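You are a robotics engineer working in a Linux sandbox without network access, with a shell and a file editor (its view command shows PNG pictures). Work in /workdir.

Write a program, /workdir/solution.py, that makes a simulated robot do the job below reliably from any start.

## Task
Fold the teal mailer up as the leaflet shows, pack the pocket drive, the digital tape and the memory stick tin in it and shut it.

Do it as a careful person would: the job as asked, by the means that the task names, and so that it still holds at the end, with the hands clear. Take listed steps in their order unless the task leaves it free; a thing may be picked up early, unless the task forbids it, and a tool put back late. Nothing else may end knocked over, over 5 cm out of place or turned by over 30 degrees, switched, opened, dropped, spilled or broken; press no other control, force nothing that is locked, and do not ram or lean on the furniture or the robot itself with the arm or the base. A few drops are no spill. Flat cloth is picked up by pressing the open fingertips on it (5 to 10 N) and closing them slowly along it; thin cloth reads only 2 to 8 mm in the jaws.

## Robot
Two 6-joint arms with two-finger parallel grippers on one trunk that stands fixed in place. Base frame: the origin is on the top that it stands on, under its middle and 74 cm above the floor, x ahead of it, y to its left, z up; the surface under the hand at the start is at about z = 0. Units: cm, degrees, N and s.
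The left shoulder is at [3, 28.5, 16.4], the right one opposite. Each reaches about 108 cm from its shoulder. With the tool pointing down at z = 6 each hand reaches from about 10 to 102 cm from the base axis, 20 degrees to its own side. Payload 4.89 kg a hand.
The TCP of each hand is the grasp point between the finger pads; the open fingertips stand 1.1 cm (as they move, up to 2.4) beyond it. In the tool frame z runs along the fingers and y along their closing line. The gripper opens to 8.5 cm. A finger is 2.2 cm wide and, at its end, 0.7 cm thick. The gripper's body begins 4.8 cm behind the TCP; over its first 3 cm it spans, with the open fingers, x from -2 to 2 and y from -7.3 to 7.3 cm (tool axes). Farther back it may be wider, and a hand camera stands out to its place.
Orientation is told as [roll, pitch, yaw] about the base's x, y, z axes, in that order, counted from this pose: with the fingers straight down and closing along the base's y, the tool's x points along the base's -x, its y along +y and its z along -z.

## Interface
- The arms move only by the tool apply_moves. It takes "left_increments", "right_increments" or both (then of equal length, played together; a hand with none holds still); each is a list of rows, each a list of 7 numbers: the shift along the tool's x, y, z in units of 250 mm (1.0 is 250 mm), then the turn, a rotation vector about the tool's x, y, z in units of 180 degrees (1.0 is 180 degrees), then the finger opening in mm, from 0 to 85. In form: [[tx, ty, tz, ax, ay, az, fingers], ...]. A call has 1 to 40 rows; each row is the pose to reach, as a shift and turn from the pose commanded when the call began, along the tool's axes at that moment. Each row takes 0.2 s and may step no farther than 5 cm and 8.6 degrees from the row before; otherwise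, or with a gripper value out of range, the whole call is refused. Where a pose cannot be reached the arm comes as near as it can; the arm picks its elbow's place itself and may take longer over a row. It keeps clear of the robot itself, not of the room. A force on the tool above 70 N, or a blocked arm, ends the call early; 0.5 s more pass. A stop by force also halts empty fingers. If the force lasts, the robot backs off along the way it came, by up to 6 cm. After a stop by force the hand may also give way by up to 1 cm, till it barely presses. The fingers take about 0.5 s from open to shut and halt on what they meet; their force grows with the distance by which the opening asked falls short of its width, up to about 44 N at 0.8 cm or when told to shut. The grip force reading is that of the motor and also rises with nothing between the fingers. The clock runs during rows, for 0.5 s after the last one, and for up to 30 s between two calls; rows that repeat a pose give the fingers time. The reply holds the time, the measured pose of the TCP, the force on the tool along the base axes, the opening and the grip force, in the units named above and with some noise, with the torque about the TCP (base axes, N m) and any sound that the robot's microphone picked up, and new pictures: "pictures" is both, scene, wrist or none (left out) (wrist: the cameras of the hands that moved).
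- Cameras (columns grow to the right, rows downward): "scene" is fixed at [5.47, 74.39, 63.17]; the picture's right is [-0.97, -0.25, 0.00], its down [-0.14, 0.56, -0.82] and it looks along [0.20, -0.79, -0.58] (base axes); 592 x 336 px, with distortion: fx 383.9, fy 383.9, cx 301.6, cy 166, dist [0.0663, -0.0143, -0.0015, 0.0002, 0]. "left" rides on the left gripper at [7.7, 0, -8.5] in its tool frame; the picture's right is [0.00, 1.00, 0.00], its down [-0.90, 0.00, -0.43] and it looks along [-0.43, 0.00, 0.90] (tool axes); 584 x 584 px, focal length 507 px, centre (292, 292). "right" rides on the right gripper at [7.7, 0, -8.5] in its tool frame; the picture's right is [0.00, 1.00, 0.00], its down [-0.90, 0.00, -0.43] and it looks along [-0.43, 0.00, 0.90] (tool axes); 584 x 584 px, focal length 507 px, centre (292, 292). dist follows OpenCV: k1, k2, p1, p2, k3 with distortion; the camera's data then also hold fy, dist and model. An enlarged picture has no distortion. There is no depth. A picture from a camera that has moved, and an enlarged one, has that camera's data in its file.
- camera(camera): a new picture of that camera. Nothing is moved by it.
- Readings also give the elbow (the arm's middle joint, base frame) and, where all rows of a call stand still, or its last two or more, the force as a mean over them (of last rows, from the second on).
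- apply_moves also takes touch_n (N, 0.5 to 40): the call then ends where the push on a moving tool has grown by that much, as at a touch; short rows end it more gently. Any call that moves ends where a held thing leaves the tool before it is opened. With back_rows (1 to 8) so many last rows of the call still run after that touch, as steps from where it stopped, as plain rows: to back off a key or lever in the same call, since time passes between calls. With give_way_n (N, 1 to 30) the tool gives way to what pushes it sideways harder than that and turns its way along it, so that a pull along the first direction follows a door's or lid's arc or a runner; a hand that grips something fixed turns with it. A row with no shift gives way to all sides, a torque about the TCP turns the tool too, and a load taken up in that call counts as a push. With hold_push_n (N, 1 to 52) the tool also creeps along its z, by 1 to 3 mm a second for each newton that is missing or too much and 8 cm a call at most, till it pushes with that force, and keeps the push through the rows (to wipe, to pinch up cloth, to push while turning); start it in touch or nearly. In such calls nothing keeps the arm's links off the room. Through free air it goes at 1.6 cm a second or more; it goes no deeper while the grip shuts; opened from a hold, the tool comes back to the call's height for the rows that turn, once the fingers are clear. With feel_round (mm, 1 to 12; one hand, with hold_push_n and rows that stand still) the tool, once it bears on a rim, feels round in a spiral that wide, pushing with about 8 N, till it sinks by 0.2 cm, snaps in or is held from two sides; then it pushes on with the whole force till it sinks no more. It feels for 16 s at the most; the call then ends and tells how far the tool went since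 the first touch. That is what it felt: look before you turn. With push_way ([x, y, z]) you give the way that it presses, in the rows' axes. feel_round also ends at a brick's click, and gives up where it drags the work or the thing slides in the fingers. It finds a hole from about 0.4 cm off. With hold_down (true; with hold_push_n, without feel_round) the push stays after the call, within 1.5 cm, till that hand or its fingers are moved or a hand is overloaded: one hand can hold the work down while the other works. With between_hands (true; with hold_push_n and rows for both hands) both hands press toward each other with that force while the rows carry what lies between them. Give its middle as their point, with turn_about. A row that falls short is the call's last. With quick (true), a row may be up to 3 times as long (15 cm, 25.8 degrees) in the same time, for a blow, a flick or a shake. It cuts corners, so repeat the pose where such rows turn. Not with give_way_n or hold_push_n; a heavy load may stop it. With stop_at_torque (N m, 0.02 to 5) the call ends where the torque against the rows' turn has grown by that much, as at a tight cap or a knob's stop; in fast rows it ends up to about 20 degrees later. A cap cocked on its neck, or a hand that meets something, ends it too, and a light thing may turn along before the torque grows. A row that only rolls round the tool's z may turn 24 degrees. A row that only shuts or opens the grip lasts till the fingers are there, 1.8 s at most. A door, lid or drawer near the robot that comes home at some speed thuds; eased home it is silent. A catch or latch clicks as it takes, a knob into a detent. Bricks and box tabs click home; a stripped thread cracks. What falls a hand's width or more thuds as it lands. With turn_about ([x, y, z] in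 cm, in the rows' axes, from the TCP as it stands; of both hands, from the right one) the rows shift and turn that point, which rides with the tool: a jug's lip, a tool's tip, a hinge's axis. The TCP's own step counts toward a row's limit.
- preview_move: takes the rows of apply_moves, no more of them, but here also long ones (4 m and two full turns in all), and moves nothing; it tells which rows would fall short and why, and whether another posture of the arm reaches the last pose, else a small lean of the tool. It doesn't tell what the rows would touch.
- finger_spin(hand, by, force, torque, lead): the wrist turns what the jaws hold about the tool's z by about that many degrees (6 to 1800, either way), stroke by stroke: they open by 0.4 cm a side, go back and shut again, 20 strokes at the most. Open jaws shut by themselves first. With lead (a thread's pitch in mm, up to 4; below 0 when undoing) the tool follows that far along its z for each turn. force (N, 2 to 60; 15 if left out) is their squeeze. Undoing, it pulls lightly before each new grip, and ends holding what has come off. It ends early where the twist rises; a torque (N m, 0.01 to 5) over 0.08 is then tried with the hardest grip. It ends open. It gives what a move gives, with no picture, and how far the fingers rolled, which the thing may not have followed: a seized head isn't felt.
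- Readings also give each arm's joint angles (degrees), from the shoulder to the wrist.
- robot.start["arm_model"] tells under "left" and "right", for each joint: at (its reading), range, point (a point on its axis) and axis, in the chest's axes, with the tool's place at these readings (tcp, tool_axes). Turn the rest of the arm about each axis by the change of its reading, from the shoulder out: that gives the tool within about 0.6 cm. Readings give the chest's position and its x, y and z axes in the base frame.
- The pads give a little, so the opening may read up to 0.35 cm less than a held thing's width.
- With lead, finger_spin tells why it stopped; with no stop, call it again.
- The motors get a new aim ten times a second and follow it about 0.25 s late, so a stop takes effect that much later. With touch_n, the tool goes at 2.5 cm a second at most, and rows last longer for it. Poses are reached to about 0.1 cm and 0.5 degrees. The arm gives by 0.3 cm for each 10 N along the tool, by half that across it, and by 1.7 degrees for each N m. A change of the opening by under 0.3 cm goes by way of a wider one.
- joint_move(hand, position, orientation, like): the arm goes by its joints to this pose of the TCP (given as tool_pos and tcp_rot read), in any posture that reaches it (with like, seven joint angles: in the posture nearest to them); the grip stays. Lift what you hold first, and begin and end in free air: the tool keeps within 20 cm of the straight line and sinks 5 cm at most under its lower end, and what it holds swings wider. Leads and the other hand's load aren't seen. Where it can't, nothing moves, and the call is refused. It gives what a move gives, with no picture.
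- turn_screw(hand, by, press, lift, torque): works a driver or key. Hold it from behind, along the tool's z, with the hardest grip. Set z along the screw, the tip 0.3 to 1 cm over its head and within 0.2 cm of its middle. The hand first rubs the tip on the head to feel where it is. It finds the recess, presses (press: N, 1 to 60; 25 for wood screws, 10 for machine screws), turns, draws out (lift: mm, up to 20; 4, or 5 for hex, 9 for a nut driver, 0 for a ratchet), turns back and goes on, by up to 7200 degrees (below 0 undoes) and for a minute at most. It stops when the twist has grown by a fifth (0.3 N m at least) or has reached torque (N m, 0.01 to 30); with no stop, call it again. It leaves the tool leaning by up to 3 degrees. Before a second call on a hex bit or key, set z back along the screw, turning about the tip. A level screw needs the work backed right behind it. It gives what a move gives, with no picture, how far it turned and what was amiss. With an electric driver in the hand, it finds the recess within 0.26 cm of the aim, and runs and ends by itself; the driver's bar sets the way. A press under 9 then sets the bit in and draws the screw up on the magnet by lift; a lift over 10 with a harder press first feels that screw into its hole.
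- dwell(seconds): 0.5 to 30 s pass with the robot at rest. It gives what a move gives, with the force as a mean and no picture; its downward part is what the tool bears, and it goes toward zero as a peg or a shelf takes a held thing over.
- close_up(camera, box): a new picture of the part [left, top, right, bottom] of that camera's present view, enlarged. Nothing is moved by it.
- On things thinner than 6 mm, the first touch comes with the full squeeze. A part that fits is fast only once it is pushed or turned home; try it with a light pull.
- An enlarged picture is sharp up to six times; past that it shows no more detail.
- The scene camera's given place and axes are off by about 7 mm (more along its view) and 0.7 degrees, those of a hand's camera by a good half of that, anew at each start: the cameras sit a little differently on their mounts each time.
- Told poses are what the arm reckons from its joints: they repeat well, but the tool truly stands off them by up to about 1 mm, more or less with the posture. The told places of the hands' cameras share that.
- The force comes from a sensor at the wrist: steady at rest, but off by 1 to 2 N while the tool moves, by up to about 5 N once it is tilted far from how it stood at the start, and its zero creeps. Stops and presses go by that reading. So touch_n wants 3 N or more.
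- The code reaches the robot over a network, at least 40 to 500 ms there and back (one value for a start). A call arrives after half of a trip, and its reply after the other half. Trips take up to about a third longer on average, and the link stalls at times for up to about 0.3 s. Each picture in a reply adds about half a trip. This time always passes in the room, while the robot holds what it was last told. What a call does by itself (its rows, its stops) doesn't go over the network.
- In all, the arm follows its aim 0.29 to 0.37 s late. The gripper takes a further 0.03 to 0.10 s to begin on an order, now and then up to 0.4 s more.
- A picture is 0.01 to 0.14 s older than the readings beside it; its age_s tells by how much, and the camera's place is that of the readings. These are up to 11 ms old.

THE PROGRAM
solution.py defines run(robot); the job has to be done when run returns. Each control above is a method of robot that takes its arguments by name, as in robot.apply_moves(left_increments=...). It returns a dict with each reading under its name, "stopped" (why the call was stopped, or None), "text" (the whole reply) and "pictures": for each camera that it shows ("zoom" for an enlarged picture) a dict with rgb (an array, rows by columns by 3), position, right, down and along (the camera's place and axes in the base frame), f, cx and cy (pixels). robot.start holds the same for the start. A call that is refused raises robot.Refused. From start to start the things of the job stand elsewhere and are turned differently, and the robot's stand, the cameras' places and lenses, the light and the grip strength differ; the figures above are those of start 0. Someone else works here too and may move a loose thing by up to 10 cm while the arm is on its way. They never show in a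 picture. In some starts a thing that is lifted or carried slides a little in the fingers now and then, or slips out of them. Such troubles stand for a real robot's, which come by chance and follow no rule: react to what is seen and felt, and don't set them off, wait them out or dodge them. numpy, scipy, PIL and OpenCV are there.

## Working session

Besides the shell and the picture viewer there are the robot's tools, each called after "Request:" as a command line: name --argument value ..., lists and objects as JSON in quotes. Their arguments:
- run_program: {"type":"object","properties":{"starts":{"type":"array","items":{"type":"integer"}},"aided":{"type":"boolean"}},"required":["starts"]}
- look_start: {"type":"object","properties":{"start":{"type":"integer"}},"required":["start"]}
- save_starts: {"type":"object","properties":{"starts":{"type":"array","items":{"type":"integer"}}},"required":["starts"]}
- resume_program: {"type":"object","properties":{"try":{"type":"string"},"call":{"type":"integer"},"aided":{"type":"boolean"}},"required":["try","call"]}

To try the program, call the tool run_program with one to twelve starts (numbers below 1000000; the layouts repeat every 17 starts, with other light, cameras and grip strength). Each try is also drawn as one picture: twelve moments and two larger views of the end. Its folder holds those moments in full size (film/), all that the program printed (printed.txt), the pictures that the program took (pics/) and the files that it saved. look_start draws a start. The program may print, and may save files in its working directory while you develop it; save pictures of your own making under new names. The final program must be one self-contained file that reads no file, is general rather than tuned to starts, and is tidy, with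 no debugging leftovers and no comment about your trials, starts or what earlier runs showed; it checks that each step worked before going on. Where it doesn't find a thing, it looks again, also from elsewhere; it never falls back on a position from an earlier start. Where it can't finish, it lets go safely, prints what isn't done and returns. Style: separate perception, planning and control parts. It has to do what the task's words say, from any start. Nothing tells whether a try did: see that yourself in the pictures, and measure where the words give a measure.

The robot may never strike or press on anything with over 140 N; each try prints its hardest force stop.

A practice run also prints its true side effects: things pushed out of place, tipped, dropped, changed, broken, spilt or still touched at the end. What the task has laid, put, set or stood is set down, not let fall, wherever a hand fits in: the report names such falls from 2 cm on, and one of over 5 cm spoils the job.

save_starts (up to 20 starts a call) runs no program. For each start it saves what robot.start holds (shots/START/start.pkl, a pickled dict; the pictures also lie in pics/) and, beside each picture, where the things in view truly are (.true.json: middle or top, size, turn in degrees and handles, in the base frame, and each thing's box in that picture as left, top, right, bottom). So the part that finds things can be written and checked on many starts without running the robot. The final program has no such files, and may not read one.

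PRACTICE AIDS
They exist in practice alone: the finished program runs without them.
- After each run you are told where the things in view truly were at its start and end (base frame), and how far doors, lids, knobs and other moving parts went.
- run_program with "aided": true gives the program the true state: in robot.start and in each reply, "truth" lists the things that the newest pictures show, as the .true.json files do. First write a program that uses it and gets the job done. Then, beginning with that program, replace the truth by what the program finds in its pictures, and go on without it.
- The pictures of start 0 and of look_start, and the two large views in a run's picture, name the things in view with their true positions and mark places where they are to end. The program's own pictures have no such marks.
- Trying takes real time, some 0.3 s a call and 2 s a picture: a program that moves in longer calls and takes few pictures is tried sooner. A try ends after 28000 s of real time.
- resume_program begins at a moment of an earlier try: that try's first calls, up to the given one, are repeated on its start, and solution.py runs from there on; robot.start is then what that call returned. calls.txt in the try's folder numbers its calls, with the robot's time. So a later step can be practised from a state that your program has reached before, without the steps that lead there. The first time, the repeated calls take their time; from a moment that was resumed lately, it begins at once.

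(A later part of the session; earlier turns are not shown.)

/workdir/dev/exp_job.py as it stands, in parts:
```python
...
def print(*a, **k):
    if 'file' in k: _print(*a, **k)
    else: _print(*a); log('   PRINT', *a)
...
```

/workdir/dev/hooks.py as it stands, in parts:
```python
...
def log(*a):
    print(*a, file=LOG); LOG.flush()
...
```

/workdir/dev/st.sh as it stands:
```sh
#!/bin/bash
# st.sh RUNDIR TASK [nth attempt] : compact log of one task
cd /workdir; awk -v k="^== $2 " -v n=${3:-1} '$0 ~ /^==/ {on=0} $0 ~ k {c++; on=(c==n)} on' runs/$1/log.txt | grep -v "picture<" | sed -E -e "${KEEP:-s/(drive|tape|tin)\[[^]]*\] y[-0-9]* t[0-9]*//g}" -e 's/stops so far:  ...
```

```bash
cd /workdir; cat > dev/tr.py <<'EOF'
"""parsed logs: rows with the running truth"""
import re,glob,numpy as np
def rows(d):
    T={}; task=''; out=[]
    for l in open(d+'/log.txt'):
        if l.startswith('=='): task=' '.join(l.split(' call')[0].split()[2:])
        if not l[0].isdigit() or '|' not in l: continue
        a,b=l.rsplit('|',1); T={**T,**{k:float(v) for k,v in re.findall(r'(\w+)=(-?\d+)',b)}}
        m=re.search(r'M\[(.*?)\] y(-?\d+) t(\d+)',b)
        if m: T['M']=[float(x) for x in m.group(1).split(',')]+[float(m.group(2)),float(m.group(3))]
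        H={h:([float(x) for x in p.split()],float(g),[float(x) for x in f.split()]) for h,p,g,f in re.findall(r'([LR])\((.*?)\) g([-\d.]+) f\((.*?)\)',a)}
        out.append(dict(n=int(a.split()[0]),fn=a.split()[1],task=task,T=T,H=H,line=a))
    return out
def runs(r): return [(d.split('start')[-1],rows(d)) for d in sorted(glob.glob(f'/workdir/runs/{r}_*'))]
EOF
cat > /tmp/a.py <<'EOF'
import sys; sys.path.insert(0,'dev')
from tr import *
for run in sys.argv[1:]:
  for s,R in runs(run):
    for i,r in enumerate(R):
        if r['fn'].startswith('roll_side') and R[i+1]['fn'].startswith('knead<roll'):
            h=list(r['H'])[0]; c=h.lower(); g=lambda r:'%3.0f %3.0f %3.0f'%tuple(r['T'].get(c+k,0) for k in 'oti')
            print(s.rjust(3),h,'B%.0f>%.0f'%(R[i-1]['T']['B'],r['T']['B']),'e%.0f/%.0f'%(R[i-1]['T'][c+'fe'],R[i-1]['T'][c+'be']),'2nd' if R[i-2]['fn'].startswith('lift') else '   ',' |'.join(g(R[i+k]) for k in (-1,0,1,2,3)),'fmax %.0f'%max(np.linalg.norm(R[i+k]['H'][h][2]) for k in range(0,8) if h in R[i+k]['H']))
EOF
python /tmp/a.py 040 038
```

```text
132 R B89>84 e87/82      -0   3  74 | 78  11  73 | 78  11  90 | 74  14 101 | 91  46  80 fmax 38
132 R B86>86 e86/84      50  55  58 | 50  55  58 | 50  57  61 | 58  56  61 | 58  56  61 fmax 18
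132 R B87>87 e87/82      12  50  64 | 23  59  75 | 23  61  80 | 15  65  88 |  7  65  90 fmax 9
132 R B88>88 e88/82      12  52  66 | 12  52  66 | 12  52  66 | 12  52  66 | 12  52  66 fmax 7
 28 R B88>84 e88/82       0   4  73 | 84  10  67 | 84  11  84 | 84  11 100 | 90  11 111 fmax 14
 28 L B84>84 e86/81 2nd   3  10  60 | 90  10  60 | 88  12  81 | 88  12  99 | 90  10 116 fmax 10
 29 R B90>86 e88/83       0   3  74 | 82  10  70 | 82  10  87 | 87  10 100 | 87  10 100 fmax 10
 29 L B86>86 e85/83       0   8  68 | 90   8  59 | 88  12  80 | 88  12  98 | 90  12 114 fmax 7
 31 R B90>86 e88/83       0   4  73 | 84  10  68 | 84  11  85 | 86  11 101 | 89   9 114 fmax 6
 31 L B86>86 e86/82       0   8  69 | 90   8  58 | 88  12  79 | 88  12  98 | 88  10 114 fmax 11
 32 R B88>83 e87/82 2nd   0   0   0 |  0   0   0 |  0   0   0 |  0   0   0 |  0   0   0 fmax 12
 32 R B87>84 e87/82       0   4  70 | 86  10  64 | 86  12  83 | 86  12 100 | 90  10 114 fmax 9
 32 L B84>84 e91/84       1   8  68 | 90  10  58 | 88  12  80 | 88  12  97 | 90  12 114 fmax 9
 33 R B89>85 e88/83       0   4  70 | 88   9  63 | 88  12  82 | 88  12 100 | 90  12 113 fmax 10
 33 L B85>85 e90/83 2nd   3  10  60 | 90  10  57 | 86  12  80 | 86  12  97 | 89  10 114 fmax 10
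 38 R B89>85 e88/82       0   4  73 | 86   9  66 | 86  11  84 | 86  11 100 | 90  11 114 fmax 13
 38 L B85>85 e88/82       0  10  67 | 90  10  56 | 88  12  79 | 88  12  98 | 88   9 114 fmax 12
 39 R B88>85 e87/82      -0   4  74 | 80  10  70 | 80  10  88 | 80  16  86 | 84  16  98 fmax 4
 39 L B85>85 e88/83       0   8  67 | 90   8  57 | 84  13  82 | 84  13 100 | 90  10 115 fmax 9
 42 R B90>86 e88/83       0   3  74 | 80  10  72 | 80  10  89 | 90  10  91 | 90  10  98 fmax 4
 42 L B86>86 e91/83       0   7  68 | 90  10  59 | 89  12  81 | 89  12  99 | 90  10 114 fmax 11
 43 R B88>84 e88/82 2nd   2   9  60 | 90   9  60 | 88  12  80 | 88  12  97 | 90   8 115 fmax 13
 43 L B84>84 e86/82 2nd   3  10  59 | 90  10  56 | 89  12  78 | 89  12  96 | 89  10 112 fmax 9
115 R B82>82 e87/82       0   4  73 | 81  10  70 | 81  10  86 | 90  10  97 | 90  10  98 fmax 6
115 L B84>84 e86/82       0   9  67 | 90   9  58 | 90  12  79 | 90  12  98 | 90   9 113 fmax 7
 21 R B82>82 e89/83       0   4  72 | 85  10  66 | 85  11  83 | 85  11  99 | 90  11 114 fmax 9
 21 L B84>84 e84/82 2nd   3   9  60 | 90   9  57 | 90  12  78 | 90  12  96 | 90  10 114 fmax 2
 22 R B83>82 e86/82       0   4  73 | 84  10  67 | 84  11  84 | 84  11 102 | 90  11 114 fmax 5
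 23 R B82>82 e88/84 2nd   2   9  61 | 86   9  64 | 86  12  83 | 86  12 100 | 90  10 113 fmax 15
 23 L B84>84 e88/83 2nd   3  10  60 | 90  10  58 | 90  12  79 | 90  12  98 | 90  12 115 fmax 4
 25 R B83>81 e87/82       0   4  73 | 84  10  67 | 84  11  85 | 84  11 101 | 89  11 115 fmax 19
 25 R B81>81 e87/82 2nd  50  21  72 | 50  21  72 | 48  21  82 | 49  26  91 | 63  26  91 fmax 27
 25 R B86>86 e87/82 2nd  17  21  83 | 17  21  83 | 17  21  83 | 17  21  83 | 17  21  83 fmax 5
 26 R B83>81 e87/82       0   3  74 | 85   9  66 | 85  12  84 | 85  12 100 | 90  12 114 fmax 11
 26 L B83>83 e86/82       0   9  65 | 90  11  56 | 90  12  79 | 90  12  97 | 90  11 113 fmax 12
```

```bash
cd /workdir; cat > /tmp/a.py <<'EOF'
import sys; sys.path.insert(0,'dev')
from tr import *
out=[]
for run in sys.argv[1:]:
  for s,R in runs(run):
    for i,r in enumerate(R):
        if r['fn'].startswith('feel<lift') and R[i-1]['fn'].startswith('feel<lift'):
            h=list(r['H'])[0]; t=r['task'].split(); k={'front':'F','lid':'T','right':'ri','left':'li'}[t[2]]; ax=0 if len(k)==2 else 1
            P=lambda j:R[i+j]['H'][h]; row=lambda r:(re.findall(r'in row (\d+)',r['line']) or ['-'])[0]
            sec=R[i+2]['fn'].startswith('lift')
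            out.append((k,f"{k:2s} {s:>3s} {h} side{P(0)[0][1-ax]:5.1f} from {abs(P(-1)[0][ax]):.1f} z{P(-1)[0][2]:5.2f} fz{P(-1)[2][2]-P(-2)[2][2]:2.0f} touch {abs(P(0)[0][ax]):.1f} z{P(0)[0][2]:5.2f} row{row(r):>2s} -> {R[i+1]['T'].get(k,0):3.0f} f{np.linalg.norm(np.subtract(P(1)[2],P(-1)[2])):2.0f}"+(f" 2nd {R[i+2]['T'].get(k,0):3.0f}" if sec else '')+(f" then {R[i+2+sec]['T'].get(k,0):3.0f}" if k=='F' else '')))
for k,l in sorted(out,key=lambda o:o[0]): print(l)
EOF
python /tmp/a.py 040
```

```text
F  132 L side -6.0 from 15.2 z 0.02 fz-1 touch 14.4 z 0.03 row13 ->  77 f11 then 150
F   28 R side -6.2 from 15.3 z-0.03 fz-1 touch 14.3 z-0.01 row14 ->  14 f 1 2nd  68 then 148
F   29 R side -5.9 from 15.1 z 0.01 fz 0 touch 14.3 z 0.02 row13 ->   8 f 0 2nd   8 then   7
F   29 R side -6.2 from 15.3 z 0.03 fz 0 touch 14.2 z 0.02 row15 ->  50 f 6 then 139
F   31 L side -6.0 from 15.4 z-0.04 fz 0 touch 14.4 z-0.01 row15 ->  75 f 6 then 148
F   32 R side -5.8 from 15.2 z 0.01 fz-1 touch 14.4 z 0.00 row13 ->  19 f 1 2nd  68 then 148
F   33 R side  6.0 from 15.1 z 0.03 fz 0 touch 14.3 z 0.04 row13 ->  72 f 9 then 148
F   38 R side -6.0 from 15.0 z-0.02 fz 0 touch 14.3 z 0.02 row10 ->  74 f11 then 149
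F   39 R side -5.8 from 15.1 z-0.01 fz-1 touch 14.4 z-0.03 row11 ->   8 f 2 2nd   8 then   8
F   39 R side -6.1 from 15.2 z-0.06 fz 0 touch 14.3 z-0.03 row14 ->  69 f 4 then 148
F   42 R side -5.7 from 15.2 z 0.01 fz-1 touch 14.3 z 0.00 row14 ->   8 f 1 2nd   8 then   8
F   42 R side -5.9 from 15.5 z 0.01 fz 1 touch 14.3 z 0.02 row17 ->  69 f 3 then 148
F   43 R side  2.7 from 15.0 z-0.02 fz 0 touch 14.4 z-0.02 row10 ->  72 f10 then 148
T  132 R side -2.4 from 33.6 z-0.01 fz 1 touch 32.8 z 0.00 row14 ->  66 f10 2nd  31
T   28 R side -2.5 from 33.7 z-0.05 fz 0 touch 32.8 z 0.00 row14 ->  70 f 5 2nd  32
T   29 R side -2.5 from 33.5 z 0.04 fz 0 touch 32.8 z 0.03 row13 ->  67 f10 2nd  32
T   31 R side -2.5 from 33.6 z 0.01 fz 1 touch 32.8 z 0.03 row14 ->  69 f 7 2nd  32
T   32 R side -2.7 from 33.8 z 0.01 fz 1 touch 32.8 z 0.07 row17 ->  70 f 3 2nd  60
T   33 R side -2.3 from 33.7 z 0.09 fz 1 touch 32.8 z 0.09 row13 ->  67 f 9 2nd  32
T   38 R side -2.5 from 33.8 z 0.00 fz 0 touch 32.8 z 0.00 row15 ->  67 f 9 2nd  31
T   39 R side -2.7 from 33.9 z-0.04 fz 0 touch 32.7 z 0.03 row19 ->  68 f 6 2nd  32
T   42 R side -2.7 from 33.5 z 0.03 fz 0 touch 32.8 z 0.02 row12 ->  67 f 9 2nd  32
T   43 R side -2.3 from 33.9 z-0.02 fz 0 touch 32.8 z 0.00 row16 ->  67 f11 2nd  31
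li  28 L side -1.0 from 26.4 z 0.00 fz 1 touch 25.7 z 0.01 row13 ->  66 f 2 2nd  60
li  29 L side -0.9 from 26.4 z 0.01 fz 0 touch 25.6 z 0.02 row13 ->  68 f 9
li  31 L side -0.9 from 26.2 z-0.05 fz 1 touch 25.6 z-0.05 row12 ->  69 f 7
li  32 L side -0.6 from 26.4 z-0.02 fz 0 touch 25.6 z-0.01 row12 ->  68 f 8
li  33 L side -0.7 from 26.3 z-0.05 fz 1 touch 25.6 z-0.05 row13 ->  65 f 2 2nd  60
li  38 L side -0.6 from 26.2 z-0.02 fz 1 touch 25.6 z-0.03 row13 ->  67 f 5
li  39 L side -0.8 from 26.4 z 0.04 fz 1 touch 25.6 z 0.06 row13 ->  67 f 7
li  42 L side -0.9 from 26.2 z-0.01 fz 1 touch 25.6 z 0.00 row11 ->  68 f 8
li  43 L side -0.6 from 26.2 z-0.03 fz 1 touch 25.6 z-0.02 row11 ->  64 f 2 2nd  59
ri 132 R side -0.9 from 26.2 z-0.03 fz 0 touch 25.6 z 0.02 row11 ->  74 f 9
ri  28 R side -0.6 from 26.3 z-0.02 fz 0 touch 25.6 z-0.03 row11 ->  73 f11
ri  29 R side -0.4 from 26.4 z 0.00 fz 0 touch 25.6 z 0.06 row12 ->  74 f12
ri  31 R side -1.0 from 26.3 z 0.00 fz 0 touch 25.7 z 0.01 row11 ->  73 f12
ri  32 R side -0.6 from 26.6 z 0.00 fz-1 touch 26.1 z 0.03 row 8 ->   0 f 0 2nd   0
ri  32 R side -1.1 from 26.3 z 0.01 fz 0 touch 25.9 z 0.01 row 7 ->  70 f12
ri  33 R side -1.1 from 26.2 z 0.07 fz 0 touch 25.9 z 0.06 row 6 ->  70 f10
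ri  38 R side -0.7 from 26.4 z 0.01 fz 1 touch 25.6 z 0.01 row10 ->  73 f11
ri  39 R side -0.6 from 26.4 z-0.03 fz 1 touch 25.6 z-0.01 row12 ->  74 f11
ri  42 R side -1.0 from 26.6 z 0.01 fz 2 touch 25.5 z 0.04 row13 ->  74 f10
ri  43 R side -1.2 from 26.1 z-0.03 fz 0 touch 25.7 z 0.00 row 7 ->  65 f 1 2nd  60
```

```bash
cd /workdir; W=260 dev/st.sh 040_start43 8 1 | head -8;  KEEP='s/x/x/' W=170 dev/st.sh 040_start43 8 2 | head -24; echo; KEEP='s/x/x/' W=170 dev/st.sh 040_start39 8 1 | head -12; grep -h "ITEM" runs/040_start29/log.txt | cut -c1-90
```

```text
== 8 pack the pocket drive call 204 t 509.5
 ROOM ['left', 'pocket drive'] 1.5
205 travel L(-44.3 -29.0 10.96) g6.91 f(0 -1 0) left hand out of reach, approached as far as the arm can: row 30 (row 30: the arm would meet the robot's body; | 
 PRINT Trying to pack the pocket drive: a hand could not get where it had to go.
206 knead L(-44.3 -29.0 10.97) g6.91 f(0 -1 1) | 
207 knead L(-44.3 -29.0 12.03) g6.91 f(1 -1 0) | 
208 knead L(-44.3 -29.0 12.01) g6.91 f(0 -1 -1) | 
209 knead L(-44.3 -29.0 12.99) g6.91 f(0 -1 0) | 
== 8 pack the pocket drive call 213 t 529.0
 ITEM pocket drive None 0.2s
214 travel L(-30.3 -10.7 48.00) g8.51 R(3.5 -14.2 48.10) g8.51 f(0 -1 0) | 
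217 travel L(-28.7 -14.7 40.04) g8.51 f(1 0 0) R(1.0 -17.9 40.00) g8.51 f(0 0 1) | 
220 travel L(-25.6 -5.0 30.05) g8.51 f(0 -1 0) R(0.3 -7.7 30.02) g8.51 f(0 0 1) | 
 ITEM pocket drive (8.3 28.5 0.5) 0 err (0.38 0.23) 3.6s
223 travel L(-23.8 2.6 41.97) g8.51 R(15.9 -1.6 41.89) g8.51 f(-1 0 0) | 
 LOOK (41.8 -11.9 -85) err (-0.06 0.10) -1.0 ag 0.93 F=91 lfe=84 rfe=85 B=85 L=0 T=23 lbe=83 rbe=84 ro=90 rt=92 ri=90 lo=90 lt=91 li=90 0.4s
 ROOM ['left', 'pocket drive'] 1.5
226 travel L(-43.9 -29.0 6.54) g6.91 f(0 -1 0) | 
 ITEM pocket drive (8.0 28.3 0.9) 0 t1 err (0.06 -0.05) 0.2s
228 grip_item L(-43.7 -29.3 3.90) g6.91 f(0 -1 0) | 
229 feel L(-43.7 -29.3 1.50) g6.91 f(0 -1 0) | 
230 feel L(-43.6 -29.3 0.38) g6.91 f(0 -1 1) STOP14 force on the | tin[24.9, 28.6, 1.3] y-89
231 grip_item L(-43.7 -29.3 0.81) g5.47 f(0 -1 0) | drive[7.9, 28.4, 1.4] y-90 tape[16.8, 28.4, 1.3] y-89 tin[25.3, 28.5, 1.4] y-89
232 carry L(-43.8 -29.2 10.32) g5.56 f(3 5 -3) | drive[8.0, 28.3, 10.4] y-93 t41
234 carry L(-12.7 -1.8 10.54) g5.56 f(-1 0 -2) | M[44.3, -24.6] y-87 drive[41.6, -12.0, 10.6] y-177 t40
236 carry L(-54.8 -33.4 10.32) g5.56 f(3 3 -1) | drive[8.0, 28.2, 10.3] y-92 t41
237 carry L(-54.5 -32.8 5.51) g5.56 f(14 21 10) | drive[8.6, 27.9, 6.0] y-92 t10
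238 feel L(-54.2 -33.1 4.79) g5.56 f(12 -7 -5) STOP4 force on the | drive[8.3, 27.5, 5.4] y-90 t4
239 set_item_down L(-55.1 -33.3 9.01) g6.91 f(0 -1 0) | drive[8.3, 27.1, 1.3] y-89
 PRINT Trying to pack the pocket drive: the mailer has moved.
240 knead L(-55.3 -33.1 9.20) g6.91 f(0 -1 -1) | 
241 knead L(-55.3 -33.1 10.21) g6.91 f(0 -1 0) | 

== 8 pack the pocket drive call 226 t 568.4
 ROOM ['left', 'pocket drive'] 2.5
227 travel L(-41.3 -22.9 6.56) g6.92 f(-1 0 0) | 
 ITEM pocket drive (7.9 28.2 0.3) 2 t1 err (-0.24 0.31) 0.3s
229 grip_item L(-41.8 -23.3 3.34) g6.92 f(-1 0 -1) | 
230 feel L(-41.7 -23.3 0.97) g6.92 f(-1 0 -1) | 
231 feel L(-41.7 -23.3 0.44) g6.92 f(-1 0 0) STOP8 force on the | tin[25.1, 28.5, 1.3] y-88
232 grip_item L(-41.7 -23.3 0.85) g5.47 f(-1 0 -1) | drive[7.8, 28.0, 1.4] y-88 tape[17.1, 28.2, 1.3] y-89 tin[25.5, 28.4, 1.4] y-89
233 carry L(-41.8 -23.3 10.35) g5.53 f(-1 0 -2) | drive[7.8, 28.0, 10.7] y-90 t32
235 carry L(-12.6 -1.8 10.39) g5.47 f(-1 -2 0) | M[38.1, -23.1] y-87 drive[35.1, -10.6, 10.3] y-175 t33
237 carry L(-53.1 -27.5 10.31) g5.47 f(0 0 -2) | drive[7.8, 28.0, 10.2] y-88 t33
238 carry L(-52.8 -26.8 4.87) g5.53 f(7 18 8) | drive[8.5, 27.8, 4.9] y-91 t10
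   ITEM pocket drive (8.9 25.3 0.5) 8 t0 err (-0.02 -0.04) 2.1s
   ITEM digital tape (17.6 26.3 0.5) 8 t0 err (0.14 -0.17) 2.2s
   ITEM memory stick tin (25.8 27.6 0.5) 7 t0 err (0.01 0.02) 2.1s
   ITEM pocket drive (9.0 25.4 0.5) 8 t0 err (0.14 0.09) 0.3s
   ITEM pocket drive None 0.3s
   ITEM pocket drive (18.2 15.8 0.5) 109 t0 err (-0.19 0.06) 4.4s
   ITEM pocket drive (18.1 15.9 0.7) 289 t9 err (0.14 -0.10) 0.3s
   ITEM pocket drive (38.2 -13.2 0.3) 100 t0 err (-0.07 -0.12) 0.3s
   ITEM digital tape None 0.4s
   ITEM digital tape None 0.3s
   ITEM digital tape (10.4 26.7 0.5) 8 t0 err (0.01 -0.05) 4.5s
   ITEM digital tape (10.5 26.6 0.7) 8 t1 err (0.11 -0.12) 0.3s
   ITEM digital tape (38.7 -13.2 1.9) 101 t0 err (0.06 0.04) 0.2s
   ITEM memory stick tin (25.8 27.7 0.5) 7 t0 err (0.06 0.07) 0.4s
   ITEM memory stick tin (38.3 -13.2 3.5) 101 t0 err (0.01 0.06) 0.2s
```

```bash
cd /workdir; for s in 28 29 31 32 33 38 39 42 43; do echo -n "$s: "; grep -A1 "grip_item<fetch.*g[45]\.[45678]" runs/040_start$s/log.txt | grep "carry<" | sed -E 's/.*f\(([-0-9 ]*)\).*\| /f(\1) /' | grep -oE "f\([-0-9 ]*\)|(drive|tape|tin)\[[-0-9., ]*, (9|10|11)\.[0-9]\] y[-0-9]* t[0-9]*" | tr '\n' ' '; echo; done; KEEP='s/x/x/' W=170 dev/st.sh 040_start43 8 3 | tail -28; ls runs/040_start43/pics | grep "^23[12]"
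```

```text
28: f(0 0 -1) drive[7.4, 27.2, 10.9] y-97 t7 f(0 0 -1) tape[16.0, 26.0, 11.0] y-97 t0 f(0 0 0) tin[24.2, 24.8, 10.8] y-97 t0 
29: f(-2 -1 -1) drive[9.1, 25.4, 11.0] y-82 t0 f(1 1 0) drive[18.2, 15.9, 10.8] y-163 t0 f(-2 -1 0) tape[10.5, 26.8, 11.0] y-82 t1 f(-1 -1 0) tin[25.9, 27.6, 11.0] y-83 t0 
31: f(0 0 0) drive[9.7, 25.2, 10.9] y-92 t0 f(0 0 0) tape[18.2, 25.1, 10.9] y-92 t0 f(0 0 -1) tin[26.7, 24.6, 11.0] y-92 t0 
32: f(0 0 -2) drive[8.0, 27.4, 10.8] y-88 t0 f(0 -1 -2) tape[16.5, 27.6, 10.9] y-88 t0 f(1 0 -2) tin[25.2, 28.0, 11.0] y-88 t0 
33: f(1 -1 -1) drive[8.7, 27.9, 10.9] y-90 t10 f(0 -2 -1) tape[17.4, 27.8, 11.0] y-90 t0 f(1 -1 0) tin[25.8, 27.9, 10.9] y-90 t0 
38: f(-2 0 0) drive[9.6, 23.9, 10.9] y-83 t0 f(-2 1 0) tape[17.9, 25.4, 11.0] y-83 t0 f(-2 0 0) tin[26.4, 26.0, 11.0] y-83 t0 
39: f(-1 0 -2) drive[7.8, 28.0, 10.7] y-90 t32 f(0 0 -1) f(-1 0 -2) drive[7.8, 27.2, 10.6] y-91 t5 f(-1 0 -2) tape[16.7, 28.3, 10.9] y-89 t0 f(0 -1 -1) tin[25.6, 28.3, 11.0] y-88 t0 
42: f(-1 0 1) drive[8.1, 27.5, 10.8] y-101 t23 f(-1 0 2) tape[16.6, 26.0, 10.9] y-100 t0 f(-2 0 2) tin[24.7, 24.4, 10.8] y-100 t1 
43: f(3 5 -3) drive[8.0, 28.3, 10.4] y-93 t41 f(0 -1 -1) drive[8.2, 27.3, 10.9] y-89 t1 f(0 -1 0) tape[16.7, 28.5, 10.9] y-90 t0 f(0 -1 -1) tin[25.1, 28.6, 10.8] y-90 t1 
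257 travel L(-38.2 -8.3 30.03) g8.51 f(0 -1 0) R(-12.1 -9.7 29.96) g8.51 f(-1 0 1) | 
 ITEM pocket drive (8.7 27.4 0.5) 0 err (0.36 0.31) 3.5s
260 travel L(-36.6 1.7 41.99) g8.51 f(0 -1 0) R(3.4 -0.3 42.05) g8.51 f(-1 0 0) | 
 LOOK (44.1 -24.5 -88) err (-0.09 -0.17) -0.7 ag 0.94 F=92 lfe=84 rfe=86 B=82 L=6 T=22 lbe=80 rbe=86 ro=90 rt=91 ri=90 lo=90 lt=91 li=90 0.3s
 PLAN pocket drive left (32.5 -12.0 -72) 18.7s
263 travel L(-4.0 -6.7 9.20) g4.64 | 
265 take_handle L(-3.9 -6.2 1.36) g0.29 | M[44.3, -24.7] y-88
266 slide_by_handle L(-4.0 -6.2 1.40) g0.29 f(1 0 2) | M[32.6, -12.2] y-72
267 slide_by_handle L(-4.0 -6.2 11.11) g3.01 f(1 0 -1) | 
268 travel L(-23.0 7.3 42.00) g8.48 R(14.9 -5.0 41.98) g8.51 f(-1 0 0) | 
 LOOK (33.0 -12.0 -73) err (-0.06 0.47) -0.6 ag 0.98 F=88 lfe=83 rfe=85 B=88 L=-3 T=23 lbe=84 rbe=85 ro=91 rt=89 ri=90 lo=90 lt=90 li=90 0.3s
 ROOM ['left', 'pocket drive'] 2.5
271 travel L(-45.2 -10.4 6.48) g6.88 f(0 -1 0) | 
 ITEM pocket drive (8.3 27.2 0.8) -0 err (0.01 0.08) 0.3s
273 grip_item L(-45.1 -10.7 3.76) g6.88 f(0 -1 1) | 
274 feel L(-45.0 -10.7 1.41) g6.88 f(0 -1 1) | 
275 feel L(-45.0 -10.7 0.40) g6.91 f(0 -1 1) STOP13 force on the | tin[25.3, 28.5, 1.3] y-89
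276 grip_item L(-45.1 -10.7 0.80) g5.53 f(0 -1 0) | drive[8.4, 27.1, 1.4] y-90 tin[25.3, 28.5, 1.4] y-89
277 carry L(-45.2 -10.8 10.29) g5.53 f(0 -1 -1) | drive[8.2, 27.3, 10.9] y-89 t1
279 carry L(-0.1 1.0 10.13) g5.53 f(-1 0 -2) | drive[33.3, -11.8, 10.8] y-162
281 carry L(-0.1 1.4 4.27) g5.53 f(0 0 -2) | M[33.1, -12.0] y-72 drive[34.1, -11.5, 4.9] y-162 t1
282 feel L(-0.1 1.1 1.95) g5.53 f(0 0 -2) | M[33.3, -11.9] y-72 drive[34.0, -11.5, 2.6] y-162 t1
283 feel L(-0.1 1.0 0.59) g5.53 STOP15 force on the | M[33.4, -11.9] y-72 drive[34.0, -11.5, 1.2] y-162 t1
284 set_item_down L(-0.0 0.9 8.78) g6.91 f(0 -1 -2) | drive[34.0, -11.5, 1.1] y-162
285 stack_item L(-16.9 -3.2 10.29) g6.91 f(0 0 -2) | 
286 travel L(-22.8 7.0 42.02) g8.51 f(1 -1 -1) R(15.2 -5.3 41.98) g8.51 f(-1 1 0) | 
 LOOK (33.9 -11.7 -73) err (-0.03 0.52) -0.8 ag 0.98 F=87 lfe=84 rfe=84 B=88 L=-3 T=23 lbe=85 rbe=85 ro=90 rt=90 ri=90 lo=90 lt=90 li=90 0.4s
 ITEM pocket drive (34.1 -11.5 0.3) 107 err (-0.08 -0.11) 0.3s
231_scene.json
231_scene.png
232_scene.json
232_scene.png
```

```bash
cd /workdir && wc -l src/*.py && cat dev/build.sh dev/ed.py
```

```text
  254 src/10_model.py
  361 src/20_perception.py
  253 src/30_planning.py
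  132 src/40_control.py
  452 src/50_steps.py
  235 src/60_job.py
 1687 total
#!/bin/bash
# build.sh [exp file]: dev build with hooks; no argument = final build
cd /workdir
if [ -z "$1" ]; then cat src/*.py > solution.py; else cat src/*.py dev/hooks.py $1 > solution.py; fi
python -m py_compile solution.py
def sub(path, old, new, count=1):
    path='/workdir/'+path; s=open(path).read(); assert old in s, (path, old[:60]); open(path,'w').write(s.replace(old,new,count))
def cut(path, start, end, new):
    path='/workdir/'+path; s=open(path).read(); a=s.index(start); b=s.index(end,a+1) if end else len(s); open(path,'w').write(s[:a]+new+s[b:])
M,P,L,C,S,J=('src/%s.py'%n for n in ('10_model','20_perception','30_planning','40_control','50_steps','60_job'))
```

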